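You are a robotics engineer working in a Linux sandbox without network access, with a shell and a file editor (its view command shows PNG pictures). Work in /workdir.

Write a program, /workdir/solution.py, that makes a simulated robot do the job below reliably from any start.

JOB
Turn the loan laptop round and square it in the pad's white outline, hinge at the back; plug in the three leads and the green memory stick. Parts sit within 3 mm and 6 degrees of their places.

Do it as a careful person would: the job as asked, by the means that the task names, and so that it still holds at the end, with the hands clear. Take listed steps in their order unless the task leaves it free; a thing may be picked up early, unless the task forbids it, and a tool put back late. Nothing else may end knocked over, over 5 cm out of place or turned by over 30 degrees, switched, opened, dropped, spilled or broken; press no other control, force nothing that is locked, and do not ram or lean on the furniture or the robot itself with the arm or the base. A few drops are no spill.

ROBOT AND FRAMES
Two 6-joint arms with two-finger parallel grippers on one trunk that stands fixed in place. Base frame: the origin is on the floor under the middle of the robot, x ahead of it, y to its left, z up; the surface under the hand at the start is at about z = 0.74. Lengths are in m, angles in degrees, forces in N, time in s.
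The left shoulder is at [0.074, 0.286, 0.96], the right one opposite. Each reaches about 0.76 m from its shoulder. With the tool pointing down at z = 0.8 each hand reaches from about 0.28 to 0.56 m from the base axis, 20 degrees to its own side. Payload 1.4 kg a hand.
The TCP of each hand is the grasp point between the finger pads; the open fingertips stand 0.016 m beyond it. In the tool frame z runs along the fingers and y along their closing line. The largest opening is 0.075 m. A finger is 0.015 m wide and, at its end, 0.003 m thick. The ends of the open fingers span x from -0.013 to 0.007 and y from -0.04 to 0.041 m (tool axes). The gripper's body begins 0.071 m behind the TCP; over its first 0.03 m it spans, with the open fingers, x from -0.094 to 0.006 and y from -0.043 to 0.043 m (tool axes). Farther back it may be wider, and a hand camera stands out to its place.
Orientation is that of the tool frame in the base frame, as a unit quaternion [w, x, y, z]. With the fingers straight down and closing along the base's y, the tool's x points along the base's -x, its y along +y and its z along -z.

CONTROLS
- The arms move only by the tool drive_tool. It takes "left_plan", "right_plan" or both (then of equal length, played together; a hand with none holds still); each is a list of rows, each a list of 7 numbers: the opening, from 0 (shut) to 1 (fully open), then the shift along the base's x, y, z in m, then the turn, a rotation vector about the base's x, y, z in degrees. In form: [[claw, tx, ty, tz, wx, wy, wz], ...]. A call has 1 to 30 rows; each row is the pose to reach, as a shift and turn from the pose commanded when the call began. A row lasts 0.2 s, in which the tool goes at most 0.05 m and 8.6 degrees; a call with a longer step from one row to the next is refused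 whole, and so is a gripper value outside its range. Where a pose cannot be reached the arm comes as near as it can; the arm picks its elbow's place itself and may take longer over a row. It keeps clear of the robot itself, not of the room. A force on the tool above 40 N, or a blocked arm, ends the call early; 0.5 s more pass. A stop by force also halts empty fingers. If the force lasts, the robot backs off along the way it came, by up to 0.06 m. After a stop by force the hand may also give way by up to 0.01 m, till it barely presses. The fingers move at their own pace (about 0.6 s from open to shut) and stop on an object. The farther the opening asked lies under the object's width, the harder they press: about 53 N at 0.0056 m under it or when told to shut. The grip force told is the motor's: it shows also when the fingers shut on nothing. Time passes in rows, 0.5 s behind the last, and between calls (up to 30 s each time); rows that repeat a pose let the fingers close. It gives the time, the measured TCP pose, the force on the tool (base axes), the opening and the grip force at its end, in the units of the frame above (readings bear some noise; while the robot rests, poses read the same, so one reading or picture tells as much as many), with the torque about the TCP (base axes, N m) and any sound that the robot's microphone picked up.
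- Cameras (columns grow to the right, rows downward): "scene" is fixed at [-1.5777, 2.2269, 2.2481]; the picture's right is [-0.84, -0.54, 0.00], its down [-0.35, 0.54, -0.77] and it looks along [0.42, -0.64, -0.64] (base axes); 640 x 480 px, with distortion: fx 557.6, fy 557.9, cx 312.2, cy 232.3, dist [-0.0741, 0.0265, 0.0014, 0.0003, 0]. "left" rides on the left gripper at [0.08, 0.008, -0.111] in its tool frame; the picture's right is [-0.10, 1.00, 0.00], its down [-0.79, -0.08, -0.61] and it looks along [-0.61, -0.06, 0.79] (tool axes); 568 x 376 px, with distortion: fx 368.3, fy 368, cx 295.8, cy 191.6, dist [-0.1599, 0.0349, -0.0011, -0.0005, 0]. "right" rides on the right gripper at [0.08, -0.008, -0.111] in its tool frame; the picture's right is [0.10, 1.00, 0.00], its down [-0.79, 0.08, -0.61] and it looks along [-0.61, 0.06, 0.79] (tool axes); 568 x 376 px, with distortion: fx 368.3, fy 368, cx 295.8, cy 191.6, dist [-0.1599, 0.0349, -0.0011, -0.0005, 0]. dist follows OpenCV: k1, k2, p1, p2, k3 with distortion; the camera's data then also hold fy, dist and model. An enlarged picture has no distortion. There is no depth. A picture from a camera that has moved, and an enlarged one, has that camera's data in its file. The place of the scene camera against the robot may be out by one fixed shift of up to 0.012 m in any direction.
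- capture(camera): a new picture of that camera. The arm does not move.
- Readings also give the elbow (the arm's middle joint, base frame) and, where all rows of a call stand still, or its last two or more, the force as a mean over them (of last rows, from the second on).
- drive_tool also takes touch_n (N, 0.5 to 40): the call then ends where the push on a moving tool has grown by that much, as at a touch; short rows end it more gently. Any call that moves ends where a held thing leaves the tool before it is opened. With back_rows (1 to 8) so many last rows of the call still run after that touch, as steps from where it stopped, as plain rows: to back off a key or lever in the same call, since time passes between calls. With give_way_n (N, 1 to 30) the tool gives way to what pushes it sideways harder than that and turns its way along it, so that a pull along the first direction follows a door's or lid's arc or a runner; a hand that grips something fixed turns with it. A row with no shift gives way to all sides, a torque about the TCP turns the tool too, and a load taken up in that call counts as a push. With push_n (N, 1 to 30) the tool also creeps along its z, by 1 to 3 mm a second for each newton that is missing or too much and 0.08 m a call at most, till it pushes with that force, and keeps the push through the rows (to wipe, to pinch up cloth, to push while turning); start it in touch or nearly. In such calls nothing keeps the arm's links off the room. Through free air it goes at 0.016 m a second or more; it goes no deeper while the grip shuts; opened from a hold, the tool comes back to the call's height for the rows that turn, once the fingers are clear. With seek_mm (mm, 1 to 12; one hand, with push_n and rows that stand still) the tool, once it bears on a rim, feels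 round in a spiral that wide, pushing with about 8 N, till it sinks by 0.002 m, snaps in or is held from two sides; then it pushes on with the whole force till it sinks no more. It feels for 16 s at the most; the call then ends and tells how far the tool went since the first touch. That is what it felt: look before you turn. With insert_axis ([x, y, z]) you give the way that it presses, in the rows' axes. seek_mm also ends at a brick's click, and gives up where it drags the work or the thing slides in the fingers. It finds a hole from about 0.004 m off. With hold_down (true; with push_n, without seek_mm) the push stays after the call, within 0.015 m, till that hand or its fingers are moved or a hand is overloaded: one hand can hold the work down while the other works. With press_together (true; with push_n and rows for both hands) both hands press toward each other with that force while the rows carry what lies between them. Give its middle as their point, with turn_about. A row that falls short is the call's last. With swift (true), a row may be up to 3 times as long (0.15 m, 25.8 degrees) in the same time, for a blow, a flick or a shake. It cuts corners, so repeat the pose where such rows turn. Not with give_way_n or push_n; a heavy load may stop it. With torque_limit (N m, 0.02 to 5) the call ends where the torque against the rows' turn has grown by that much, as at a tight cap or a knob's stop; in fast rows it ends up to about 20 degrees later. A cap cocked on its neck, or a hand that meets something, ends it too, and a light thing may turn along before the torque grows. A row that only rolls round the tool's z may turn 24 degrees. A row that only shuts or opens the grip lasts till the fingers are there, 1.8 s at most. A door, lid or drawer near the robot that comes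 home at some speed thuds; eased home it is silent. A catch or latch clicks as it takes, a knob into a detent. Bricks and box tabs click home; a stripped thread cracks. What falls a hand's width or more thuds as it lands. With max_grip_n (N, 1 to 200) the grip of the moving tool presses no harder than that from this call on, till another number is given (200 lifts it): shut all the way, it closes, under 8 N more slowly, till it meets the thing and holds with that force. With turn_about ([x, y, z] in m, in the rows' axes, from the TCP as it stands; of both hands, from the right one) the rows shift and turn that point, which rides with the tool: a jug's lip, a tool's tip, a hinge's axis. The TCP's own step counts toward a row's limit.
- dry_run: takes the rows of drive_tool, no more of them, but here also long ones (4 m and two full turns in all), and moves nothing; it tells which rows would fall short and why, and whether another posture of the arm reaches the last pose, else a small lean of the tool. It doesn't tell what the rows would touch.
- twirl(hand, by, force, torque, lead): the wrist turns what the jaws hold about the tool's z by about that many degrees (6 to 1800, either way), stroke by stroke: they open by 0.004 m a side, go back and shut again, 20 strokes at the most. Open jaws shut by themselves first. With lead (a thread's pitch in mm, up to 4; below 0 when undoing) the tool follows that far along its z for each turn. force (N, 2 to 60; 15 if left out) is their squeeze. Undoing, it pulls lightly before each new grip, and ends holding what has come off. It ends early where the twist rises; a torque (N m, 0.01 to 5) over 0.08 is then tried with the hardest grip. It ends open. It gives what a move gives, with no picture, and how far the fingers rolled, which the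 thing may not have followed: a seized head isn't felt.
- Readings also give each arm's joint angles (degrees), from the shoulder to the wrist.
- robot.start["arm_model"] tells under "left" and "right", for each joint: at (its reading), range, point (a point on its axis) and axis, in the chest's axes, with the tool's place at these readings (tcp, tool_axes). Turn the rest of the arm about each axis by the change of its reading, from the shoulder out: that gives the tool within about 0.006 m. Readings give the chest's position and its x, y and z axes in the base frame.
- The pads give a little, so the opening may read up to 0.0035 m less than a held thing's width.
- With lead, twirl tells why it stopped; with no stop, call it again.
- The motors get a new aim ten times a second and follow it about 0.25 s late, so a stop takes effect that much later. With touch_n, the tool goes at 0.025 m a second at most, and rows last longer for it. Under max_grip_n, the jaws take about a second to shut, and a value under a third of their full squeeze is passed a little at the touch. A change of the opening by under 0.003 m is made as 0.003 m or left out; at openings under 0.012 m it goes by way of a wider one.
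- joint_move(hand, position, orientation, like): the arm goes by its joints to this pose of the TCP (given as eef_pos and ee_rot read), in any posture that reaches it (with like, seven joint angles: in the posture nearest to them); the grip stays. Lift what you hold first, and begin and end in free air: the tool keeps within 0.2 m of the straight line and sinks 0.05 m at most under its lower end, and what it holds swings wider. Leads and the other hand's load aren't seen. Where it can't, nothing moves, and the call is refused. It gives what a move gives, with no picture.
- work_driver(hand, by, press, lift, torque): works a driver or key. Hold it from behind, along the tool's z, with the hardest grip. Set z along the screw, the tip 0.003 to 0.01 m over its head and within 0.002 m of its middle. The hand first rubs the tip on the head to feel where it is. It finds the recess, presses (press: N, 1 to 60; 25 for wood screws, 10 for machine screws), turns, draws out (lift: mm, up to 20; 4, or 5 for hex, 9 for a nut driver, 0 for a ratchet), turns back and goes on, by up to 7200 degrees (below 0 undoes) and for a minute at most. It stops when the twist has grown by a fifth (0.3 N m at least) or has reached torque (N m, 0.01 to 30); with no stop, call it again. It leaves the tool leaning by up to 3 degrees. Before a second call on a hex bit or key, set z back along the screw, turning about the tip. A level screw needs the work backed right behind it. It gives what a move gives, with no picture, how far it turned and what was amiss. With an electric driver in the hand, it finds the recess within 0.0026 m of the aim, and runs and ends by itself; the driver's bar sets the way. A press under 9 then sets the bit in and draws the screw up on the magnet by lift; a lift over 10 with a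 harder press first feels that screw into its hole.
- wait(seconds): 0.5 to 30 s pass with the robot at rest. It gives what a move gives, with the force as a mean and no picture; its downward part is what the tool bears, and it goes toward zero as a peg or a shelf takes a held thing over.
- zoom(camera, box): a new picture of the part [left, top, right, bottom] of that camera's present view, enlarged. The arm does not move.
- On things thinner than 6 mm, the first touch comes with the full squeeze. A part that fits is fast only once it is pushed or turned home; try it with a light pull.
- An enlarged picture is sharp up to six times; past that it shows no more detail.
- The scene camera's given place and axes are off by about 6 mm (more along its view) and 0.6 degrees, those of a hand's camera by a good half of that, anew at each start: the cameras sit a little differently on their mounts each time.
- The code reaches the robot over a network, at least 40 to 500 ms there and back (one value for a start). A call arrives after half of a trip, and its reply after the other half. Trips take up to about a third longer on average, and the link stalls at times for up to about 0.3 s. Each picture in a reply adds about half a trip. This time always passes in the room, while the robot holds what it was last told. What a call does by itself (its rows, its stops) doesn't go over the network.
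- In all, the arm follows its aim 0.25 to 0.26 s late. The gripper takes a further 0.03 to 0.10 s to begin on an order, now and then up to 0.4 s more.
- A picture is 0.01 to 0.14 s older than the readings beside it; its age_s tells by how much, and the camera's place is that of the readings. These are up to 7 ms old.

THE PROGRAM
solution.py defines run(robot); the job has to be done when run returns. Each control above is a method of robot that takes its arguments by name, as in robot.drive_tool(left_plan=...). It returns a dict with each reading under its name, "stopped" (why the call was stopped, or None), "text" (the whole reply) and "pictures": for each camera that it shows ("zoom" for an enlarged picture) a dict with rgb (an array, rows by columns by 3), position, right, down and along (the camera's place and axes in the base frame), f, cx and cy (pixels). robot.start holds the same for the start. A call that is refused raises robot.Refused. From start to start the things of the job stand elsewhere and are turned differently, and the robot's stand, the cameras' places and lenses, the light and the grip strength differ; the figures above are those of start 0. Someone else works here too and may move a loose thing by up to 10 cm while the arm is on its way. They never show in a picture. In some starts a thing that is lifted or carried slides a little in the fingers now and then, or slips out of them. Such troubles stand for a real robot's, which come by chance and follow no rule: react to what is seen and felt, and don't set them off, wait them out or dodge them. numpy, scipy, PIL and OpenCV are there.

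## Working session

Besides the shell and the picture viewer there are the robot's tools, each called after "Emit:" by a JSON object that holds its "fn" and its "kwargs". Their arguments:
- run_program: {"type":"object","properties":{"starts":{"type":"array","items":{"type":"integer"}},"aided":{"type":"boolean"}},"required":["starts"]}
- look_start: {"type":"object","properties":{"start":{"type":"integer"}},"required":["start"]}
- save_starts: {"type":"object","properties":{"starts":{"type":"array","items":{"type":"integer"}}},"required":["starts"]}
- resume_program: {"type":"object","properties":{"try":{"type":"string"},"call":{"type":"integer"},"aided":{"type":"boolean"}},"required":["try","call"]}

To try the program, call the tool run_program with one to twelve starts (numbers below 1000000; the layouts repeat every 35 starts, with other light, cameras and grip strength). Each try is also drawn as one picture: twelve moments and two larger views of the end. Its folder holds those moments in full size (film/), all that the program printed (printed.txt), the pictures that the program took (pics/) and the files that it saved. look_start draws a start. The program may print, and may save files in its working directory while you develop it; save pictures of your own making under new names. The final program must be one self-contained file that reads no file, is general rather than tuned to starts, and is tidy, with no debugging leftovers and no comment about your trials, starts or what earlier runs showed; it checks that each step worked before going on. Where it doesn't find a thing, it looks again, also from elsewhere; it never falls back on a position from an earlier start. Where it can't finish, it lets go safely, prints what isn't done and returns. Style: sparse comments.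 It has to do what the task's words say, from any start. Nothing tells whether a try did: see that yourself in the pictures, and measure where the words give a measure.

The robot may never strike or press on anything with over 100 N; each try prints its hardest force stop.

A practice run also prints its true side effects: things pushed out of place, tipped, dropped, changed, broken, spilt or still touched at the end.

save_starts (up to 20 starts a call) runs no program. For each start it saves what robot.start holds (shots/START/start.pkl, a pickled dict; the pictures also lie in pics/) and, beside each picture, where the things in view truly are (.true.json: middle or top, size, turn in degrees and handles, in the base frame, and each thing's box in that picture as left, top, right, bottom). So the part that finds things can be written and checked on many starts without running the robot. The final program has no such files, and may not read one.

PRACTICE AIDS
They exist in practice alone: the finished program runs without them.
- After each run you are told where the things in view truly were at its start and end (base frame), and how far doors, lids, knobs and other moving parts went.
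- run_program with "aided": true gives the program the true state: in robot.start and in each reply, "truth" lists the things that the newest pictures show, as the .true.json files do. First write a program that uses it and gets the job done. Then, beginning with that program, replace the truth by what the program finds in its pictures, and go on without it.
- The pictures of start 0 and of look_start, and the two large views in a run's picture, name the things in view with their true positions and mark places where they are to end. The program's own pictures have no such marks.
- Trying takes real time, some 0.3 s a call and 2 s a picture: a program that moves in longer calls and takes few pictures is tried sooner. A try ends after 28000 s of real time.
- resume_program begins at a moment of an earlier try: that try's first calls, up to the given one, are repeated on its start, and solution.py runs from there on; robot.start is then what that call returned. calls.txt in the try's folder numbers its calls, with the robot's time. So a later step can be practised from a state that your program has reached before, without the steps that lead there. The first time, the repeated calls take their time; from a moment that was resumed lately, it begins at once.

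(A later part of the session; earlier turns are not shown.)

```bash
cd /workdir && cat src/b_view.py src/b_wparts.py && cat tools/lib.py && ls runs | tail -50
```

```text
PAD_LOW, PAD_HIGH = np.array([-0.18, -0.225]), np.array([0.24, 0.375])
OUTLINE = np.array([0.116, 0.167])
HALF = np.array([0.11, 0.161])
LID, FEET, FILLET = 0.0265, 0.0028, 0.004
TABLE = -0.001


def disk(r):
    return cv2.getStructuringElement(cv2.MORPH_ELLIPSE, (2 * r + 1, 2 * r + 1))


def finger_mask(hand, claw, shape):
    c = claw
    near = [(293 - 93 * c, 148 + 4 * c), (298 - 86 * c, 170), (298 - 86 * c, 376), (150 - 40 * c, 376),
            (195 - 133 * c, 300), (272 - 95 * c, 195)]
    far = [(297 + 96 * c, 148 - 8 * c), (292 + 98 * c, 170), (300 + 112 * c, 376), (420 + 100 * c, 376),
           (402 + 158 * c, 320), (385 + 135 * c, 272 - 17 * c), (315 + 105 * c, 192 - 22 * c)]
    mask = np.zeros(shape, np.uint8)
    for outline in (np.array(near, float), np.array(far, float)):
        if hand == 'right':
            outline[:, 0] = 588 - outline[:, 0]
        cv2.fillPoly(mask, [outline.round().astype(np.int32)], 1)
    mask[318:, int(130 - 130 * c):int(490 + 80 * c)] = 1
    return cv2.dilate(mask, disk(15)) > 0


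class View:
    """A hand camera's picture; p and R are the camera's place in the pad's frame."""

    def __init__(self, picture, arm, whole=None):
        self.arm, self.q = arm, arm.q.copy()
        self.rgb = picture['rgb'].astype(np.float32)
        self.f = np.array([picture['f'], picture.get('fy', picture['f'])])
        self.c = np.array([picture['cx'], picture['cy']])
        self.dist = np.array(picture.get('dist', np.zeros(5)), float)
        self.mount, self.mount_axes = arm.mounting(picture)
        self.p, self.R, self.laptop, self.boxes, self.ports = np.zeros(3), np.eye(3), np.zeros(3), [], {}
        shape = self.rgb.shape[:2]
        if whole is None:
            self.free = ~finger_mask(arm.hand, min(1.0, arm.gap / OPENING), shape)
        else:
            grid = np.stack(np.meshgrid(np.arange(shape[1]), np.arange(shape[0])), -1)
            self.free = whole.inside(whole.free, whole.pixels(self.rays(grid)))
        self.free[:3] = self.free[-3:] = self.free[:, :3] = self.free[:, -3:] = False
        self.soft = cv2.GaussianBlur(self.rgb, (0, 0), 1.2) + 1
        self.hue = np.log(self.soft[..., 2] / self.soft[..., 0])
        lit = self.free & (self.soft[..., 1] > min(20, 0.22 * np.median(self.soft[self.free, 1])))
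        self.grey_hue, self.pad_hue = self.hues(self.hue[lit]) if whole is None else (whole.grey_hue, whole.pad_hue)
        self.blue = lit & (self.hue > (self.grey_hue + self.pad_hue) / 2 + 0.04) & (self.hue < self.pad_hue + 0.3)
        self.warm = self.rgb[..., 0] - self.rgb[..., 2] * np.exp(-self.pad_hue)
        self.lum = self.rgb.mean(2)
        self.level = np.median(self.lum[self.blue]) if self.blue.sum() > 500 else 0.5 * np.median(self.lum[lit])
        self.yellow = self.rgb[..., 0] - self.rgb[..., 2] * np.exp(-self.grey_hue)
        self.tint = self.level * np.log((self.rgb[..., 0] + 3) / (self.rgb[..., 2] + 3))

    @staticmethod
    def hues(hue):
        """Blue-to-red ratios (as logarithms) of the grey things and of the pad."""
        split, grey, pad = -0.03, -0.27, 0.21
        for _ in range(4):
            low, high = hue[(hue < split) & (hue > split - 0.45)], hue[(hue > split) & (hue < split + 0.45)]
            if len(low) > 2000:
                grey = np.median(low)
            pad = np.median(high) if len(high) > 2000 else grey + 0.48
            split = np.clip((grey + pad) / 2, -0.2, 0.15)
        return grey, pad

    def pixels(self, Q):
        z = np.maximum(Q[..., 2], 1e-3)
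        x, y = Q[..., 0] / z, Q[..., 1] / z
        k1, k2, p1, p2, k3 = self.dist
        r2 = np.minimum(x * x + y * y, 2.0)
        k = 1 + r2 * (k1 + r2 * (k2 + r2 * k3))
        return np.stack([x * k + 2 * p1 * x * y + p2 * (r2 + 2 * x * x),
                         y * k + p1 * (r2 + 2 * y * y) + 2 * p2 * x * y], -1) * self.f + self.c

    def project(self, P):
        return self.pixels((P - self.p) @ self.R)

    def rays(self, uv):
        d = (np.asarray(uv, float) - self.c) / self.f
        x, y = d[..., 0], d[..., 1]
        k1, k2, p1, p2, k3 = self.dist
        for _ in range(10 if self.dist.any() else 0):
            r2 = x * x + y * y
            k = 1 + r2 * (k1 + r2 * (k2 + r2 * k3))
            x, y = ((d[..., 0] - 2 * p1 * x * y - p2 * (r2 + 2 * x * x)) / k,
                    (d[..., 1] - p1 * (r2 + 2 * y * y) - 2 * p2 * x * y) / k)
        return np.stack([x, y, np.ones_like(x)], -1)

    def behind(self, P, z=0.0):
        """Where the lines of sight through P reach the height z."""
        return self.p + (P - self.p) * ((z - self.p[2]) / np.minimum(P[..., 2] - self.p[2], -1e-3))[..., None]

    @staticmethod
    def sample(image, uv):
        return map_coordinates(image, [uv[..., 1], uv[..., 0]], order=1, cval=0.0)

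    @staticmethod
    def inside(mask, uv):
        u, (h, w) = np.round(uv).astype(int), mask.shape
        ok = (u[..., 0] >= 0) & (u[..., 0] < w) & (u[..., 1] >= 0) & (u[..., 1] < h)
        return ok & mask[u[..., 1].clip(0, h - 1), u[..., 0].clip(0, w - 1)]

    def shows(self, P):
        return self.inside(self.free, self.project(P)) & ((P - self.p) @ self.R[:, 2] > 0.03) & ~self.blocked(P)

    def blocked(self, P):
        return np.any([np.zeros(P.shape[:-1])] + [hidden_by_box(self.p, P, *box) for box in self.boxes], 0)

    def cover(self, a, b, radius):
        """Rule out the part of the picture that a rod from a to b hides."""
        mask = np.zeros(self.free.shape, np.uint8)
        for P in np.linspace(a, b, 12):
            Q = (P - self.p) @ self.R
            if Q[2] > 0.03 and norm(Q[:2]) < 1.6 * Q[2]:
                cv2.circle(mask, tuple(int(u) for u in self.pixels(Q)), int(self.f[0] * radius / Q[2]), 1, -1)
        self.free &= mask == 0
        self.blue &= self.free

    def across(self, P, T, N):
        """Pixels of edge points, the directions along and across the edge, and pixels per metre across."""
        uv = self.project(P)
        along = unit(self.project(P + 1e-4 * T) - uv)
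        normal = along[:, ::-1] * [1, -1]
        scale = ((self.project(P + 1e-4 * N) - uv) * normal).sum(1) / 1e-4
        return uv, along, normal * np.where(scale < 0, -1, 1)[:, None], np.abs(scale)

    def profiles(self, image, uv, along, normal, reach):
        steps = np.arange(-2 * reach - 20, 2 * reach + 21) / 2
        S = uv[:, None] + steps[None, :, None] * normal[:, None]
        return steps, sum(self.sample(image, S + j * along[:, None]) for j in range(-2, 3)) / 5

    def probe(self, P, T, N, image, reach, ridge=False):
        """The strongest falling edge (or bright ridge) across each model point."""
        uv, along, normal, scale = self.across(P, T, N)
        steps, profile = self.profiles(image, uv, along, normal, reach)
        if ridge:
            response, width = np.zeros_like(profile), 0.0018 * scale
            for low, high, sigma in ((-1, 1.6, 2.6), (1.6, 2.6, 4.2), (2.6, 3.8, 6.4), (3.8, np.inf, 9.0)):
                i = (width > low) & (width <= high)
                response[i] = -2 * sigma ** 2 * gaussian_filter1d(profile[i], sigma, order=2, mode='nearest')
        else:
            response = -5.5 * gaussian_filter1d(profile, 2.2, order=1, mode='nearest')
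        offset, strength = peaks(steps, response, reach)
        hit = uv + offset[:, None] * normal
        strength *= self.inside(self.free, hit + 3 * normal) & self.inside(self.free, hit - 3 * normal)
        return hit, normal, scale, strength


def peaks(steps, response, reach):
    """Place and height of each row's best peak within reach; the height is 0 where there is none."""
    weight = np.where(np.abs(steps) <= reach, 1 - 0.4 * (steps / reach) ** 2, 0)
    i, row = (response * weight).argmax(1).clip(1, len(steps) - 2), np.arange(len(response))
    for _ in range(2):
        here = response[row, i]
        i = (i + (response[row, i + 1] > here) * 1 - (response[row, i - 1] > here) * 1).clip(1, len(steps) - 2)
    a, b, c = response[row, i - 1], response[row, i], response[row, i + 1]
    offset = steps[i] + 0.25 * (c - a) / np.maximum(2 * b - a - c, 1e-6)
    found = (b >= a) & (b >= c) & (np.abs(offset) < reach)
    return np.where(found, offset, 0), np.where(found, b, 0)


def best_match(image, template):
    """The score of the template's best place in the image, and that place from the image's middle."""
    score = cv2.matchTemplate(image.astype(np.float32), template.astype(np.float32), cv2.TM_CCOEFF_NORMED)
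    j, i = np.add(np.unravel_index(score[1:-1, 1:-1].argmax(), score[1:-1, 1:-1].shape), 1)
    a, b, c = np.array([score[j, i - 1:i + 2], score[j - 1:j + 2, i]], float).T
    middle = (np.array(score.shape[::-1]) - 1) / 2
    return score[j, i], [i, j] - middle + 0.5 * (c - a) / np.maximum(2 * b - a - c, 1e-6)


def fingertip_pixel(view):
    """Where the picture shows the tip of the shut fingers against a plain ground, or None."""
    u, v = np.meshgrid(np.arange(-14, 15), np.arange(-6, 17))
    template = np.tanh(np.maximum(0.94 * (np.abs(u) - 4.2 - 0.35 * v), -v))
    x, y = view.pixels((FINGERTIP - view.mount) @ view.mount_axes).astype(int)
    score, place = best_match(view.lum[y - 26:y + 37, x - 34:x + 35], template)
    return place + [x, y] if score > 0.95 and view.arm.gap < 0.001 else None


def edge(a, b, normal, step):
    """Points, tangents and outward normals along a straight edge."""
    a, b = np.array(a, float), np.array(b, float)
    n = max(2, int(norm(b - a) / step))
    return np.stack([a + (b - a) * ((np.arange(n) + 0.5) / n)[:, None], np.tile(unit(b - a), (n, 1)),
                     np.tile(np.array(normal, float), (n, 1))])


def frame(low, high, margin, step):
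    (x0, y0), (x1, y1), m = low, high, margin
    return np.hstack([edge((x, y0 + m, 0), (x, y1 - m, 0), out, step) for x, out in ((x0, -EX), (x1, EX))] +
                     [edge((x0 + m, y, 0), (x1 - m, y, 0), out, step) for y, out in ((y0, -EY), (y1, EY))])


PAD_EDGE = frame(PAD_LOW, PAD_HIGH, 0.01, 0.007)
PAD_LINE = frame(-OUTLINE, OUTLINE, 0.012, 0.005)
LABEL_EDGE = frame((-0.09, -0.14), (-0.06, -0.07), 0.003, 0.005) + np.array([LID * EZ, 0 * EZ, 0 * EZ])[:, None]
HINGE_EDGE = edge((0.1046, -0.115, LID - 0.0012), (0.1046, 0.115, LID - 0.0012), EX, 0.007)
RIM, LINE, TOP, HINGE, LABEL, FOOT, PORT = range(7)
WEIGHT = np.array([0.2, 0.2, 0.2, 0.2, 0.2, 0.05, 8.0])


def from_laptop(pose, P):
    return P @ rz(pose[2]).T + [pose[0], pose[1], 0]


def to_laptop(pose, P):
    return (P - [pose[0], pose[1], 0]) @ rz(pose[2])


def on_pad(P, margin=0.0):
    return ((P[..., :2] > PAD_LOW + margin) & (P[..., :2] < PAD_HIGH - margin)).all(-1)


def near_line(view, P, pixels):
    return np.abs((np.abs(P[:, :2]) - OUTLINE).max(1)) < 0.0025 + pixels * norm(P - view.p, axis=1) / view.f[0]


def hidden_by_box(camera, P, middle, R, half):
    Q = (P - middle) @ R
    d = (camera - middle) @ R - Q
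    d[np.abs(d) < 1e-9] = 1e-9
    a, b = (-half - Q) / d, (half - Q) / d
    return np.maximum(np.minimum(a, b).max(-1), 0) < np.maximum(a, b).min(-1)


def laptop_box(pose):
    return np.r_[pose[:2], 0], rz(pose[2]), np.r_[HALF + 0.003, LID]


def laptop_edges(camera):
    """The shut laptop's edges, by kind, for a camera at this place in the laptop's frame."""
    a = np.linspace(0, np.pi / 2, 8)
    section = np.vstack([[0, FEET], np.column_stack([FILLET * (np.cos(a) - 1), LID + FILLET * (np.sin(a) - 1)])])
    edges = [(HINGE, HINGE_EDGE), (LABEL, LABEL_EDGE)]
    for axis, sign in ((0, -1), (0, 1), (1, -1), (1, 1)):
        out, along, span = sign * np.eye(3)[axis], np.eye(3)[1 - axis], HALF[1 - axis] - 0.011
        i = ((HALF[axis] + section[:, 0] - camera @ out) / (camera[2] - section[:, 1])).argmax()
        middle = out * (HALF[axis] + section[i, 0]) + section[i, 1] * EZ
        beside_hinge = (axis, sign) == (0, 1) and i > 0
        for u0, u1 in ((-span, -0.13), (0.13, span)) if beside_hinge else ((-span, span),):
            edges.append((TOP if i else FOOT, edge(middle + u0 * along, middle + u1 * along, out, 0.005)))
    return edges


def marks_in_view(view, pose):
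    """The edges that this view should show: kind, points in their own frame, and in the pad's with their directions."""
    for kind, (P, T, N) in [(RIM, PAD_EDGE), (LINE, PAD_LINE)] + laptop_edges(to_laptop(pose, view.p)):
        W, group = P, (np.abs(N[:, 1]) > 0.5) + 2 * (kind > LINE)
        if kind > LINE:
            W, T, N = from_laptop(pose, P), T @ rz(pose[2]).T, N @ rz(pose[2]).T
        seen = view.shows(W) & (np.abs((unit(np.cross(T, view.p - W)) * N).sum(1)) > 0.27)
        seen &= unit(view.p - W)[:, 2] > (0.3 if kind == HINGE else 0.15)
        if kind <= LINE:
            seen &= ~hidden_by_box(view.p, W, *laptop_box(pose))
        elif kind in (TOP, FOOT):
            ground = view.behind(W)
            seen &= on_pad(ground, 0.008) & ~near_line(view, ground + 0.002 * N, 4)
        yield kind, group[seen], P[seen], W[seen], T[seen], N[seen]


def match_marks(view, pose, reach):
    """Pair the edges with the picture, and tell which ought to show.

    The groups are the pad's edges across x and across y, then the laptop's.
    """
    parts = []
    for kind, group, P, W, T, N in marks_in_view(view, pose):
        image, least = {RIM: (view.warm, 0.2), LINE: (view.lum, 0.25), TOP: (view.warm, 0.12), FOOT: (view.tint, 0.1),
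                        HINGE: (view.lum, 0.25), LABEL: (view.yellow, 0.2)}[kind]
        hit, normal, scale, strength = view.probe(W, T, -N if kind == RIM else N, image, reach, kind == LINE)
        found = strength > least * view.level
        if kind == LINE:
            aside = (0.003 * scale + 4)[:, None] * normal
            found &= view.inside(view.blue, hit + aside) | view.inside(view.blue, hit - aside)
        elif kind == HINGE:
            found &= view.sample(view.lum, hit + 2 * normal) < 0.65 * view.sample(view.lum, hit - 4 * normal)
            found &= ~view.inside(view.blue, hit - 4 * normal)
        elif kind != LABEL:
            found &= view.inside(view.blue, hit + 4.5 * normal)
        if kind in (TOP, FOOT):
            found &= ~near_line(view, view.behind(view.p + view.rays(hit) @ view.R.T), 2)
        light = view.sample(view.soft[..., 2], view.project(W) + 6 * normal)
        due = (kind != FOOT) & (light > max(0.6 * view.level, 22))
        parts.append((P, hit, normal, found, due, np.full(len(P), kind), group))
    return [np.concatenate(column) for column in zip(*parts)]


def pad_guesses(view, span, tilt):
    """Camera poses round the present one that explain the blue pad and its white line, best first."""
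    blue = cv2.morphologyEx(view.blue.astype(np.uint8), cv2.MORPH_OPEN, disk(1))
    _, labels, stats, _ = cv2.connectedComponentsWithStats(blue)
    blue = (stats[:, 4] > 150)[labels] & (labels > 0)
    if blue.sum() < 2000:
        return []
    full = cv2.morphologyEx(blue.astype(np.uint8), cv2.MORPH_CLOSE, disk(8))
    red = cv2.GaussianBlur(view.rgb[..., 0], (0, 0), 0.8)
    ridge = cv2.morphologyEx(red, cv2.MORPH_TOPHAT, disk(8))
< truncated lines 302-418 >
....2]))
        flat = (corners - camera) @ np.array([side, np.cross(ahead, side)]).T / ((corners - camera) @ ahead)[:, None]
        hull = corners[cv2.convexHull(flat.astype(np.float32) * 1000, returnPoints=False).ravel()]
        following = np.roll(hull, -1, 0)
        normals = unit(np.cross(hull - camera, following - camera))
        normals *= np.sign(normals @ camera)[:, None]
        P, N = [], []
        for a, b, before, normal in zip(hull, following, np.roll(normals, 1, 0), normals):
            bend, run = int(norm(normal - before) * self.fillet / step + 0.7), int(norm(b - a) / step) + 1
            P += [a] * bend + list(np.linspace(a, b, run))
            N += list(unit(np.linspace(before, normal, bend + 2)[1:-1])) + [normal] * run
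        N = np.array(N)
        P = np.array(P) + self.fillet * N
        rays = unit(P - camera)
        boot = np.outer(-self.half[1] - np.linspace(0.001, 0.016, 6), EY) - camera
        keep = ~(self.corded & (norm(np.cross(rays[:, None], boot), axis=-1).min(1) < 0.0052))
        return P[keep], unit(np.cross(N, rays))[keep], N[keep]

    def fit(self, view, pose, sigma, reaches=(0.007, 0.004, 0.002, 0.001, 0.0006), pinched=False):
        """The pose near this one (sigma: shifts and turns in its own axes) whose outline best fits the picture.

        Also gives the share of the outline that was found. Of a pinched part only the ends count.
        """
        image, x, (p0, R0) = self.key(view), np.zeros(6), pose
        least = self.least * view.level
        moved = lambda y: (p0 + R0 @ y[:3], R0 @ rmat(y[3:]))
        for reach in reaches:
            p, R = moved(x)
            P, T, N = self.silhouette((view.p - p) @ R)
            seen = np.abs(N[:, 0]) < 0.4 if pinched else view.shows(p + P @ R.T)
            if seen.sum() < 6:
                return pose, 0.0
            P, T, N, per_metre = P[seen], T[seen], N[seen], view.f[0] / norm(p - view.p)
            uv, along, normal, _ = view.across(p + P @ R.T, T @ R.T, N @ R.T)
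            pixels = max(3, int(round(reach * per_metre)))
            steps, profile = view.profiles(image, uv, along, normal, pixels)
            blur = max(2.2, 0.0004 * per_metre)
            response = -2.5 * blur * gaussian_filter1d(profile, blur, order=1, mode='nearest')
            offset, strength = peaks(steps, response, pixels)
            hit, scale = uv + offset[:, None] * normal, reach / 2.5

            def misses(y):
                p, R = moved(y)
                return ((view.project(p + P @ R.T) - hit) * normal).sum(1) / per_metre

            for _ in range(3):
                r, J = linearise(misses, x)
                w = 0.3 * np.minimum(strength / (2 * least), 1) ** 2 / (1 + (r / scale) ** 2) ** 2 / scale ** 2
                x = x - np.linalg.solve(J.T @ (J * w[:, None]) + np.diag(sigma ** -2.0), J.T @ (w * r) + x / sigma ** 2)
        return moved(x), np.mean((strength > least) & (np.abs(r) < max(0.0004, 1 / per_metre)))

    def lying(self, x, y, yaw):
        return np.array([x, y, self.half[2] + (0 if on_pad(np.array([x, y])) else TABLE)]), rz(yaw)

    def handy_pose(self):
        return self.lying(self.port[0] + 0.008, -0.285, 0)

    def coloured(self, view, P, seen):
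        """Which of these cells of the desk, a millimetre each, have this part's colour."""
        uv = view.project(P).astype(np.float32)
        flat = cv2.remap(view.rgb, uv, None, cv2.INTER_LINEAR, None, cv2.BORDER_REPLICATE)
        red, green, blue = cv2.GaussianBlur(flat, (0, 0), 1).transpose(2, 0, 1) + 3
        hue, verdure = np.log(blue / red) - view.grey_hue, np.log(green / red) - 0.3 * view.grey_hue
        if self.colour == 'yellow':
            return (hue < -0.45) & (verdure < 0.2)
        if self.colour == 'green':
            return (verdure > 0.25) & (green > 1.25 * blue)
        grey = (np.abs(hue) < 0.3) & (verdure < 0.2)
        bare = grey & seen & ~on_pad(P, -0.003)
        desk = np.percentile(blue[bare], 60) if bare.sum() > 500 else 1.8 * view.level
        for size, low, high in ((61, 0.6, 1.4), (41, 0.75, 1.15), (31, 0.8, 1.1)):
            weight = (bare & (blue > low * desk) & (blue < high * desk)).astype(np.float32)
            total, count = (cv2.blur(cv2.blur(image, (size, size)), (size, size)) for image in (weight * blue, weight))
            desk = (total + 0.01 * desk) / (count + 0.01)
        if self.colour == 'black':
            return grey & (blue < 0.53 * desk)
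        return grey & (blue > np.where(on_pad(P, 0.003), 0.8, 1.08) * desk)

    def sightings(self, P, mask):
        """Poses at which a patch of this part's size lies in the mask."""
        count, labels, stats, _ = cv2.connectedComponentsWithStats(cv2.morphologyEx(mask, cv2.MORPH_OPEN, disk(4)))
        for i in range(1, count):
            if 0.5 < stats[i, 4] / (4e6 * self.half[0] * self.half[1]) < 3.2:
                cells = P[labels == i, :2]
                axis = np.linalg.eigh(np.cov(cells.T))[1][:, 1]
                yaw = wrap(2 * np.arctan2(-axis[0], axis[1])) / 2
                slack = np.ptp(cells @ axis) / 2 - self.half[1]
                for shift in (0, -0.6, 0.6) if slack > 0.007 else (0,):
                    for turn in (0, np.pi) if self.corded and abs(yaw) > 60 * DEG else (0,):
                        yield self.lying(*cells.mean(0) + shift * slack * axis, yaw + turn)

    def contrast(self, view, pose, may_hide=0):
        """How much the body stands out on its worst side (0 if too many are hidden), and how much its boot does."""
        (p, R), image, end = pose, self.key(view) / view.level, self.half[1]

        def shade(P):
            P = p + P @ R.T
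            return np.median(view.sample(image, view.project(P))) if len(P) and view.shows(P).all() else np.nan

        line = lambda x, y0, y1, z=0.0: np.linspace([x, y0, z], [x, y1, z], 7)
        P, _, N = self.silhouette((view.p - p) @ R)
        ring, flank = P + 0.004 * N, np.abs(P[:, 1]) < end - 0.002
        around = [shade(ring[flank & (side * P[:, 0] > 0)]) for side in (-1, 1)]
        around += [np.min([shade(line(x, y, y + 0.002)) for x in (-0.009, 0.009)]) for y in (end + 0.006, -end - 0.008)]
        body = shade(line(0, 0.004 - end, end - 0.004, self.half[2]))
        boot = [shade(line(x, -end - 0.022, -end - 0.01)) for x in (0, -0.011, 0.011)]
        worst = np.sort(around)[-1 - min(may_hide, np.isnan(around).sum())]
        return np.nan_to_num([body - worst, boot[0] - np.fmax(*boot[1:])])

    def find(self, view, middle, span, *hints):
        """Poses within span of middle at which the part seems to lie in this picture, best first."""
        steps = np.arange(-span - 0.04, span + 0.04, 0.001)
        P = np.stack(np.broadcast_arrays(middle[0] + steps[None], middle[1] + steps[:, None], self.half[2]), -1)
        seen = view.shows(P) & ~hidden_by_box(view.p, P, *laptop_box(view.laptop))
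        mask, rated, best = self.coloured(view, P, seen) & seen, [], []
        for i, guess in enumerate((*hints, *self.sightings(P, mask.astype(np.uint8)))):
            pose, share = self.fit(view, guess, self.LYING)
            body, boot = self.contrast(view, pose, int(i < len(hints)))
            spine = view.behind(pose[0] + np.linspace([0, -0.01, 0.004], [0, 0.01, 0.004], 9) @ pose[1].T, self.half[2])
            in_colour = view.inside(mask, (spine - P[0, 0])[:, :2] * 1000).mean()
            if share > 0.35 and body > 3 * self.least and in_colour > 0.6:
                rated.append((2 * share + min(body, 1) + self.corded * np.clip(boot / body, -1, 1), pose))
        for _, pose in sorted(rated, key=lambda item: -item[0]):
            if all(norm(pose[0] - other[0]) > 0.025 for other in best):
                best.append(pose)
        return best

    def port_pixel(self, view):
        """Where the picture shows the middle of this part's empty port, or None."""
        cell, size, laptop = 0.00025, self.port_size / 2, view.laptop
        way = to_laptop(laptop, view.p) - self.port
        if self.home or norm(way) > 0.3 or unit(way)[1] > -0.5:
            return None
        on_face = lambda u, v: from_laptop(laptop, self.port + np.multiply.outer(u, EX) + np.multiply.outer(v, EZ))
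        shade = lambda u, v: view.sample(view.lum, view.project(on_face(u, v)))

        def match(low, high, reach):
            grid = lambda n: np.meshgrid(*(np.arange(round(a / cell) - n, round(b / cell) + n + 1) * cell
                                           for a, b in zip(low, high)))
            u, v = grid(0)
            rim = np.hypot(u, v) - size[0] if self.round else np.maximum(np.abs(u) - size[0], np.abs(v) - size[1])
            score, place = best_match(shade(*grid(round(reach / cell))), np.tanh(rim * view.f[0] / norm(way)))
            du, dv = place * cell
            patch = shade(u + du, v + dv)
            dark = np.median(patch[rim < 0]) < 0.55 * np.percentile(patch[rim > 0.0005], 10)
            corners = on_face(u + du, v + dv)[::len(u) - 1, ::len(u[0]) - 1]
            clear = view.shows(corners - 0.0005 * rz(laptop[2])[:, 1]).all()
            return score * dark, clear, view.project(on_face(du, dv))

        low, high = -size - 0.0018, size + 0.0018
        score, clear, pixel = match(low, high, 0.008)
        if score > (0.88 if clear else 0.93):
            return pixel
        if self.pose:
            # the held part and the nearer finger may leave only the port's upper front corner in sight
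            score, _, pixel = match((low[0], size[1] - 0.0013), (high[0] if self.round else 0.002, high[1]), 0.005)
            return pixel if score > 0.85 else None


def make_parts():
    return [Part('black power lead', (13, 30, 13), 10, 2.5, 82, (5.8, 5.8)),
            Part('yellow network lead', (15, 30, 12), 13, 1.5, 30, (12.5, 8.5)),
            Part('white screen lead', (14, 30, 10), 6.5, 1.5, -22, (9.1, 3.1)),
            Part('green memory stick', (18, 43, 10), 10, 1.8, -74, (12.6, 5.1))]
import glob,pickle,time,sys,json
for f in sorted(glob.glob('/workdir/src/[a-x]_*.py')): exec(compile(open(f).read(),f,'exec'))
from mont import mont,bright
np.set_printoptions(precision=1,suppress=True,linewidth=200)
class Fake:
    def __init__(s,start): s.start=start
def load_start(s): return Fake(pickle.load(open(f'/workdir/shots/{s}/start.pkl','rb')))
ORG={0:(.42,.145),3:(.42,.045),7:(.47,.245),10:(.37,.045),12:(.52,.045),15:(.47,.045),25:(.52,.145),26:(.32,.145),32:(.47,.195)}
for ks,o in(((1,2,5,9,14,30),(.37,.195)),((4,18,22,31),(.37,.145)),((6,8,24),(.37,.245)),((11,19),(.47,.095)),((13,27,29),(.47,.145)),((16,23),(.37,.095)),((17,33),(.42,.195)),((20,34),(.42,.145)),((21,28),(.42,.245))):
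    for k in ks: ORG[k]=o
def truelap(T,s=None):
    T={t['name']:t for t in T}; L=T['loan laptop']; l=T['loan laptop lid']
    h=np.array(l['pivot'])-np.array(L['centre']); a=np.degrees(np.arctan2(h[1],h[0]))
    y=L['yaw']+90; y=y+180*np.round((a-y)/180); o=(0,0) if s is None else ORG[s%35]
    return np.array([L['centre'][0]-o[0],L['centre'][1]-o[1],wrap(np.radians(y))])
def show(v,lap,z=1,rot=True):
    im=bright(v.rgb[:,:,::-1]); im[~v.free]=im[~v.free]//4*3
    im=cv2.resize(im,None,fx=z,fy=z,interpolation=cv2.INTER_CUBIC)
    P,hit,n,found,due,kind,group=match_marks(v,lap,3)
    W=P if lap is None else np.where(kind[:,None]>LINE,from_laptop(lap,P),P); uv=v.project(W); good=found&(np.abs(((uv-hit)*n).sum(1))<1.5)
    for u,g in zip(uv,good): cv2.circle(im,tuple(np.round(((u+0.5)*z-0.5)*16).astype(int)),14,(0,255,0) if g else (0,0,255),-1,cv2.LINE_AA,4)
    return im[::-1,::-1].copy() if rot else im
def replay(run,observe=True):
    log=pickle.load(open(glob.glob(f'/workdir/runs/{run}*')[0]+'/log.pkl','rb')); b=Body(Fake(log[0][2])); w=World(b); whole={}; n0=0
    if log[0][1]:
        s=pickle.load(open(log[0][1],'rb')); n=len(s['x']); w.x[:n]=s['x']; w.P[:n,:n]=s['P']; w.found=True; b.take(s['reply']); n0=s['n']
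        for a,(aim,claw,seen) in zip(b.arms,s['arms']): a.aim,a.claw,w.seen_at[a]=aim,claw,seen
    for i,(name,kw,r) in enumerate(log[1:],n0+1):
        if 'left_joint angles' in r: b.take(r)
        v=None
        if name in('capture','zoom'):
            a=b.left if kw['camera']=='left' else b.right; o=b.right if a is b.left else b.left
            if name=='capture':
                v=whole[a]=View(r['pictures'][a.hand],a); v.sound=v.placed=None; observe and w.observe(v,o)
            else: v=View(r['pictures']['zoom'],a,whole[a]); w.place_camera(v)
        yield i,name,kw,r,v,b,w
NAMES=('black power plug','yellow network plug','white screen plug','green memory stick')
def draw_part(im,v,part,pose,z=1,col=(0,0,255),o=(0,0)):
    p,R=pose; P=part.silhouette((v.p-p)@R)[0]; P=np.vstack([P,[0,part.half[1]+part.nose,0]])
    for u in v.project(p+P@R.T): cv2.circle(im,tuple(np.round(((u-o+0.5)*z-0.5)*16).astype(int)),14,col,-1,cv2.LINE_AA,4)
def crop_part(v,part,pose,size=280,half=0.032,label='',extra=None):
    c=v.project(pose[0]); h=half*v.f[0]/norm(pose[0]-v.p); z=size/2/h; o=c-h
    im=cv2.warpAffine(bright(v.rgb[:,:,::-1]),np.array([[z,0,(0.5-o[0])*z-0.5],[0,z,(0.5-o[1])*z-0.5]]),(size,size),flags=cv2.INTER_CUBIC)
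    if extra is not None: draw_part(im,v,part,extra,z,(255,200,0),o)
    draw_part(im,v,part,pose,z,(0,0,255),o); im=im[::-1,::-1].copy(); cv2.putText(im,label,(3,14),0,0.45,(0,255,255),1); return im
def true_part(t,part,s):
    c=np.array(t['centre'])-[*ORG[s%35],.741]; R=rz(t['yaw']*DEG); return c-R[:,1]*(part.nose-0.01*part.corded)/2,R
def cases(pat='*'):
    import os
    for f in sorted(glob.glob(f'/tmp/views/{pat}.pkl')):
        start,out=pickle.load(open(f,'rb')); b=Body(Fake(start))
        for o in out:
            def make(o=o):
                w=World(b); w.x,w.P,w.found=o['x'].copy(),o['P'].copy(),o['found']; w.sighted={a for a in b.arms if a.hand in o['sighted']}
                for a,q,g in zip(b.arms,o['q'],o['gap']): a.q,a.gap=q.copy(),g; w.seen_at[a]=o['seen'][a.hand]
                for p,(pose,home) in zip(w.parts,o['parts']): p.pose,p.home=pose,home
                a,other=(b.left,b.right) if o['hand']=='left' else (b.right,b.left)
                return w,View(o['pic'],a),other
            yield o,make
def grid(ims,n):
    ims=list(ims); ims+=[ims[0]*0]*(-len(ims)%n); return np.vstack([np.hstack(ims[i:i+n]) for i in range(0,len(ims),n)])
045_start329
045_start330
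046_start322
047_start400
047_start401
047_start402
047_start403
047_start404
047_start405
047_start406
047_start407
047_start408
047_start409
047_start410
047_start411
048_start412
048_start413
048_start414
048_start415
048_start416
048_start417
048_start418
048_start419
048_start420
048_start421
048_start422
048_start423
049_start413
050_start413
051_start413
052_start413
053_start413
054_start413
055_start413
057_start413
058_start413
059_start413
060_start413
061_start413
062_start413
063_start12
063_start25
063_start26
063_start32
063_start413
063_start7
064_start0
064_start1
064_start27
064_start413
```

```bash
cd /workdir && sed -n 1,60p src/b_wparts.py && cat tools/dbg.py tools/full.py && ls runs/064_start0 runs/063_start7 runs/045_start330 && ls runs/*/log.pkl | wc -l && ls runs/*/log.pkl | tail -50 | tr '\n' ' '; nproc; df -h /workdir /tmp
```

```text
class Part:
    """A plug or the stick. Its frame: origin in the middle of its body, y toward its metal nose, z up."""

    LYING = np.array([0.005, 0.005, 0.001, 0.5 * DEG, 0.5 * DEG, 10 * DEG])

    def __init__(self, name, body, nose, fillet, port_x, port_size):
        self.name, self.colour, self.corded = name, name.split()[0], 'lead' in name
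        self.half, self.nose, self.fillet = np.array(body) / 2000, nose / 1000, fillet / 1000
        self.port, self.port_size = np.array([port_x / 1000, -HALF[1], 0.0106]), np.array(port_size) / 1000
        self.round = port_size[0] == port_size[1]
        self.least = {'black': 0.1, 'white': 0.045}.get(self.colour, 0.15)
        self.pose, self.grasp, self.snapped, self.home, self.twist = None, None, False, False, 0.0
        self.whereabouts = self.port * [1.5, 1, 0] - 0.15 * EY

    def key(self, view):
        """An image in which this part is brighter than what lies round it."""
        red, green, blue = view.rgb.transpose(2, 0, 1)
        dark = np.minimum(red * np.exp(view.grey_hue) - 2 * blue, -blue)
        return {'black': dark, 'white': blue, 'yellow': view.yellow, 'green': 2 * (green - red)}[self.colour]

    def box(self, pose):
        """A box round the body, the nose and the boot: its middle, axes and half sizes."""
        (p, R), back = pose, 0.02 * self.corded
        return p + R[:, 1] * (self.nose - back) / 2, R, self.half + [0.001, (self.nose + back) / 2, 0.001]

    def seat(self, laptop):
        return from_laptop(laptop, self.port - self.half[1] * EY), rz(laptop[2]) @ about(EY, -self.twist)

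    def silhouette(self, camera, step=0.001):
        """Points, tangents and outward normals of the rounded body's outline, for a camera here in its frame."""
        corners = np.array(list(itertools.product((-1, 1), repeat=3))) * (self.half - self.fillet)
        ahead = unit(-camera)
        side = unit(np.cross(ahead, [0.3, 0.5, -0.2]))
        flat = (corners - camera) @ np.array([side, np.cross(ahead, side)]).T / ((corners - camera) @ ahead)[:, None]
        hull = corners[cv2.convexHull(flat.astype(np.float32) * 1000, returnPoints=False).ravel()]
        following = np.roll(hull, -1, 0)
        normals = unit(np.cross(hull - camera, following - camera))
        normals *= np.sign(normals @ camera)[:, None]
        P, N = [], []
        for a, b, before, normal in zip(hull, following, np.roll(normals, 1, 0), normals):
            bend, run = int(norm(normal - before) * self.fillet / step + 0.7), int(norm(b - a) / step) + 1
            P += [a] * bend + list(np.linspace(a, b, run))
            N += list(unit(np.linspace(before, normal, bend + 2)[1:-1])) + [normal] * run
        N = np.array(N)
        P = np.array(P) + self.fillet * N
        rays = unit(P - camera)
        boot = np.outer(-self.half[1] - np.linspace(0.001, 0.016, 6), EY) - camera
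        keep = ~(self.corded & (norm(np.cross(rays[:, None], boot), axis=-1).min(1) < 0.0052))
        return P[keep], unit(np.cross(N, rays))[keep], N[keep]

    def fit(self, view, pose, sigma, reaches=(0.007, 0.004, 0.002, 0.001, 0.0006), pinched=False):
        """The pose near this one (sigma: shifts and turns in its own axes) whose outline best fits the picture.

        Also gives the share of the outline that was found. Of a pinched part only the ends count.
        """
        image, x, (p0, R0) = self.key(view), np.zeros(6), pose
        least = self.least * view.level
        moved = lambda y: (p0 + R0 @ y[:3], R0 @ rmat(y[3:]))


import pickle, time, os
np.set_printoptions(precision=1, suppress=True, linewidth=200)
LOG = []
class Spy:
    def __init__(s, robot): s._r = robot; s.start = robot.start; s.Refused = robot.Refused; s.n = 0; s.truth = {}; s.w = None; LOG.append(('start', None, robot.start))
    def __getattr__(s, name):
        if name.startswith('__'): raise AttributeError(name)
        def call(**kw):
            r = getattr(s._r, name)(**kw); s.n += 1
            for t in r.get('truth') or []: s.truth[t['name']] = t
            LOG.append((name, kw, r)); return r
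        return call
def trace(*a):
    with open('trace.txt', 'a') as f: print(*a, file=f)
def dump(): pickle.dump(LOG, open('log.pkl', 'wb'))
def mm(v): return np.round(np.asarray(v)*1000, 1)
def snap(robot, name, b, w, **extra):
    pickle.dump(dict(start=robot.start, n=robot.n, truth=robot.truth, x=w.x, P=w.P, reply=b.reply, extra=extra, parts=[(p.pose, p.grasp, p.home) for p in w.parts], sighted=[a.hand for a in w.sighted],
                     arms=[(a.aim, a.claw, w.seen_at[a]) for a in b.arms]), open(f'snap_{name}.pkl', 'wb'))
    trace('SNAP', name, robot.n)
def restore(robot, path):
    s = pickle.load(open(path, 'rb')); robot.start = s['start']; robot.n = s['n']; robot.truth = s['truth']
    b = Body(robot); w = World(b); e = Eyes(b, w); w.x[:len(s['x'])] = s['x']; w.P[:len(s['x']), :len(s['x'])] = s['P']; w.found = True; b.take(s['reply'])
    for a, (aim, claw, seen) in zip(b.arms, s['arms']): a.aim, a.claw, w.seen_at[a] = aim, claw, seen
    for p, st in zip(w.parts, s.get('parts', [])): p.pose, p.grasp, p.home = st
    w.sighted = {a for a in b.arms if a.hand in s.get('sighted', [])}
    LOG[0] = ('start', path, s['start'])
    return b, w, e, s['extra']
def origin(w): return np.r_[np.round((w.x[:2]-[0.02, 0.045])/0.05)*0.05+[0.02, 0.045], 0.741]
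def lapt(robot, w):
    t = robot.truth.get('loan laptop')
    return (mm(t['centre'][:2]-origin(w)[:2]), t['yaw']+90) if t else None
def run(robot):
    robot = Spy(robot)
    try: go(robot)
    finally: dump(); save_fits()

NAMES = ('black power plug', 'yellow network plug', 'white screen plug', 'green memory stick')
def draw_part(im,v,part,pose,z=1,col=(0,0,255),o=(0,0)):
    p,R=pose; P=part.silhouette((v.p-p)@R)[0]; P=np.vstack([P,[0,part.half[1]+part.nose,0]])
    for u in v.project(p+P@R.T): cv2.circle(im,tuple(np.round(((u-o+0.5)*z-0.5)*16).astype(int)),20,col,-1,cv2.LINE_AA,4)
FITS = []
def trace_fits(robot):
    fit = Part.fit
    def f(s, view, pose, sigma, *a, **k):
        r = fit(s, view, pose, sigma, *a, **k)
        if not view.dist.any():
            im = (255*(view.rgb[:, :, ::-1]/255.)**0.7).astype(np.uint8).copy(); draw_part(im, view, s, pose, col=(255, 200, 0)); draw_part(im, view, s, r[0])
            for u in [view.project(from_laptop(view.laptop, s.port))]: cv2.drawMarker(im, tuple(int(k) for k in u), (0, 255, 0), 0, 14)
            d = mm((r[0][0]-pose[0])@pose[1]); im = im[::-1, ::-1].copy(); cv2.putText(im, f'{robot.n} {r[1]:.2f} {d}', (3, 18), 0, 0.6, (0, 255, 255), 2); FITS.append(im)
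            trace('     fit', robot.n, s.colour, round(r[1], 2), d, rvec(pose[1].T@r[0][1])/DEG)
        return r
    Part.fit = f
def save_fits():
    for k in range(0, len(FITS), 20):
        ims = [cv2.resize(i, (426, 282), interpolation=cv2.INTER_AREA) for i in FITS[k:k+20]]; ims += [ims[0]*0]*(-len(ims) % 4)
        cv2.imwrite(f'fits{k//20}.png', np.vstack([np.hstack(ims[i:i+4]) for i in range(0, len(ims), 4)]))
def tru(robot, w, part):
    t = robot.truth.get(NAMES[w.parts.index(part)])
    if not t: return None
    c = np.array(t['centre'])-origin(w); R = rz(t['yaw']*DEG)
    return mm(c-R[:, 1]*(part.nose-0.01*part.corded)/2), t['yaw'], t.get('tilt')
def sounds(b): return [v for k, v in b.reply.items() if 'sound' in k or 'heard' in k] + [l for l in b.reply['text'].split('\n') if 'click' in l or 'thud' in l]
def go(robot, job=None):
    job = job or Job(robot); w, b, g = job.world, job.body, job.plugger; f = g.fetcher; A = b.right; trace_fits(robot)
    def wrap_(obj, name, before=None, after=None):
        fn = getattr(obj, name)
        def call(*a, **k):
            before and before(*a, **k)
            r = fn(*a, **k)
            after and after(r, *a, **k)
            return r
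        setattr(obj, name, call)
    def P(*a): trace(robot.n, *a)
    def lap(): return f'lap {mm(w.laptop[:2])} {w.laptop[2]/DEG:.1f} true {lapt(robot, w)}'
    st = dict(presses=[], strokes=0, picks=0, scans=0)
    def count(k): st[k] += 1
    wrap_(job.pusher, 'stroke', None, lambda r, arm, k, l: (count('strokes'), P('stroke', arm.hand, k, mm(l), r)))
    wrap_(job.eyes, 'look', None, lambda v, arm: P('  look', arm.hand, int(v.sound), int(v.placed), len(v.ports), lap()))
    wrap_(job.eyes, 'look_over', None, lambda r, *a: (count('scans'), P('scan', mm(r[0].p), round(float(a[1] @ r[1] / a[1].sum()), 2))))
    def plug0(part): P('=====', part.name); snap(robot, f'plug_{part.colour}_{job.tries[part]}', b, w)
    wrap_(g, 'plug', plug0)
    wrap_(f, 'hover', None, lambda r, part, pose: P('hover', mm(pose[0]), r and (mm(r[0]), round(yaw_of(r[1])/DEG)), tru(robot, w, part), f.grip and (round(f.grip.tilt/DEG), round(f.grip.roll/DEG), f.grip.by_ends)))
    wrap_(f, 'take', None, lambda r, part, pose: (count('picks'), P('take', r, A.gap, mm(w.tip(A)), 'miss', mm(w.tip(A) - f.grip.at(pose)[0]))))
    wrap_(f, 'gauge', None, lambda r, part: P('gauged', mm(f.source[0]), tru(robot, w, part)))
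    def held(v, part):
        P('   held', mm(part.pose[0]), tru(robot, w, part), 'nose', mm(g.nose(part)))
        if -0.04 < g.nose(part)[1] < -0.02 and STUDY:
            pose = f.held(part); z = job.eyes.close_up(v, pose[0], 0.028); PAIRS.append((robot.n, part.colour, z.p, z.R, pose))
            part.fit(z, pose, np.array([0.0001, 0.003, 0.003, 4 * DEG, 0.1 * DEG, 0.1 * DEG]), (0.004, 0.002, 0.001, 0.0006), True)
    wrap_(f, 'look', None, held)
    def slid0(part, v): st['g'] = part.grasp
    wrap_(f, 'follow_slide', slid0, lambda r, part, v: part.grasp is not st['g'] and (st['presses'].append('SLIDE'), P('SLIDE', mm(part.grasp[0] - st['g'][0]))))
    wrap_(f, 'creep', None, lambda r, q, *a: [P('     creep', mm(g.nose(p)), mm(g.bearing(p))) for p in w.parts if p.grasp])
    wrap_(g, 'line_up', None, lambda r, part, aside: P('lined', mm(aside), mm(g.nose(part)), 'twist', round(part.twist/DEG), 'q', A.q/DEG))
    wrap_(g, 'squeeze', None, lambda r, q, part, F, **k: (F and st.update(F=F), P('   F', F, mm(g.nose(part)), np.array(b.reply['right_wrist_force']), np.array(b.reply['left_wrist_force']), sounds(b))))
    wrap_(g, 'press', None, lambda r, part, aside, **k: (st['presses'].append(f"{'' if A in w.sighted else 'UNSIGHTED'}{part.colour[0]}{st['F']}{'+' if b.snapped else '-'}"), P('PRESS', part.colour, 'IN' if b.snapped else 'MISS', mm(r), mm(g.nose(part)))))
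    wrap_(g, 'seen_home', None, lambda r, part, v: P('seen_home', part.colour, r, tru(robot, w, part)))
    wrap_(b, 'take', None, lambda r, reply: (reply.get('heard') not in (None, 'snap') or reply.get('stopped')) and P('!!!', reply.get('heard'), reply.get('stopped')))
    wrap_(g, 'retake', None, lambda r, part: P('RETAKE', part.colour, r, A.gap, mm(w.tip(A)), tru(robot, w, part)))
    def lev(part): t = robot.truth.get(NAMES[0], {}); P('level', round(-np.arcsin(w.tool(A)[1][2, 1]) / DEG, 1), mm(g.nose(part)), A.q / DEG, b.reply['right_wrist_force'], t.get('foot_top_z'), tru(robot, w, part), lap())
    wrap_(g, 'level', lev, lambda r, part: (lev(part), st['presses'].append(f'tw{part.twist/DEG:.1f}')))
    wrap_(g, 'free_hands', lambda: P('TROUBLE'))
    job.run(); pickle.dump(PAIRS, open('pairs.pkl', 'wb'))
    print('END', lap(), [int(p.home) for p in w.parts], round(b.reply['clock']), 's', robot.n, 'calls', ' '.join(st['presses']), 'strokes', st['strokes'], 'picks', st['picks'], 'scans', st['scans'])
STUDY = False; PAIRS = []
def resumed(robot, path):
    s = pickle.load(open(path, 'rb')); robot.start = s['start']; robot.n = s['n']; robot.truth = s['truth']
    job = Job(robot); b, w = job.body, job.world; w.x[:] = s['x']; w.P[:] = s['P']; w.found = job.begun = True; b.take(s['reply'])
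    for a, (aim, claw, seen) in zip(b.arms, s['arms']): a.aim, a.claw, w.seen_at[a] = aim, claw, seen
    for p, st in zip(w.parts, s['parts']): p.pose, p.grasp, p.home = st
    w.sighted = {a for a in b.arms if a.hand in s['sighted']}
    LOG[0] = ('start', path, s['start'])
    square = job.square
    def first(within): job.square = square
    job.square = first
    return job
runs/045_start330:
calls.txt
film
film.png
fits0.png
fits1.png
log.pkl
pairs.pkl
pics
printed.txt
snap_plug_black_1.pkl
snap_plug_green_1.pkl
snap_plug_white_1.pkl
snap_plug_yellow_1.pkl
solution.py
trace.txt

runs/063_start7:
calls.txt
film
film.png
fits0.png
fits1.png
log.pkl
pairs.pkl
pics
printed.txt
snap_plug_black_1.pkl
snap_plug_black_2.pkl
snap_plug_green_1.pkl
snap_plug_green_2.pkl
snap_plug_white_1.pkl
snap_plug_white_2.pkl
snap_plug_yellow_1.pkl
snap_plug_yellow_2.pkl
solution.py
trace.txt

runs/064_start0:
calls.txt
film
film.png
fits0.png
fits1.png
log.pkl
pairs.pkl
pics
printed.txt
snap_plug_black_1.pkl
snap_plug_black_2.pkl
snap_plug_black_3.pkl
snap_plug_green_1.pkl
snap_plug_white_1.pkl
snap_plug_white_2.pkl
snap_plug_yellow_1.pkl
solution.py
trace.txt
74
runs/019_start18/log.pkl runs/031_start131/log.pkl runs/031_start43/log.pkl runs/031_start68/log.pkl runs/031_start77/log.pkl runs/031_start82/log.pkl runs/031_start96/log.pkl runs/033_start131/log.pkl runs/033_start166/log.pkl runs/033_start61/log.pkl runs/033_start96/log.pkl runs/036_start131/log.pkl runs/036_start201/log.pkl runs/036_start236/log.pkl runs/036_start96/log.pkl runs/038_start303/log.pkl runs/044_start131/log.pkl runs/044_start303/log.pkl runs/044_start312/log.pkl runs/044_start313/log.pkl runs/044_start314/log.pkl runs/044_start315/log.pkl runs/044_start316/log.pkl runs/044_start317/log.pkl runs/044_start318/log.pkl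 runs/044_start331/log.pkl runs/044_start338/log.pkl runs/044_start96/log.pkl runs/045_start319/log.pkl runs/045_start320/log.pkl runs/045_start321/log.pkl runs/045_start322/log.pkl runs/045_start323/log.pkl runs/045_start324/log.pkl runs/045_start325/log.pkl runs/045_start326/log.pkl runs/045_start327/log.pkl runs/045_start328/log.pkl runs/045_start329/log.pkl runs/045_start330/log.pkl runs/063_start12/log.pkl runs/063_start25/log.pkl runs/063_start26/log.pkl runs/063_start32/log.pkl runs/063_start413/log.pkl runs/063_start7/log.pkl runs/064_start0/log.pkl runs/064_start1/log.pkl runs/064_start27/log.pkl runs/064_start413/log.pkl 2
Filesystem      Size  Used Avail Use% Mounted on
/dev/vda        252G  8.2G   73G  11% /
/dev/vda        252G  8.2G   73G  11% /
```

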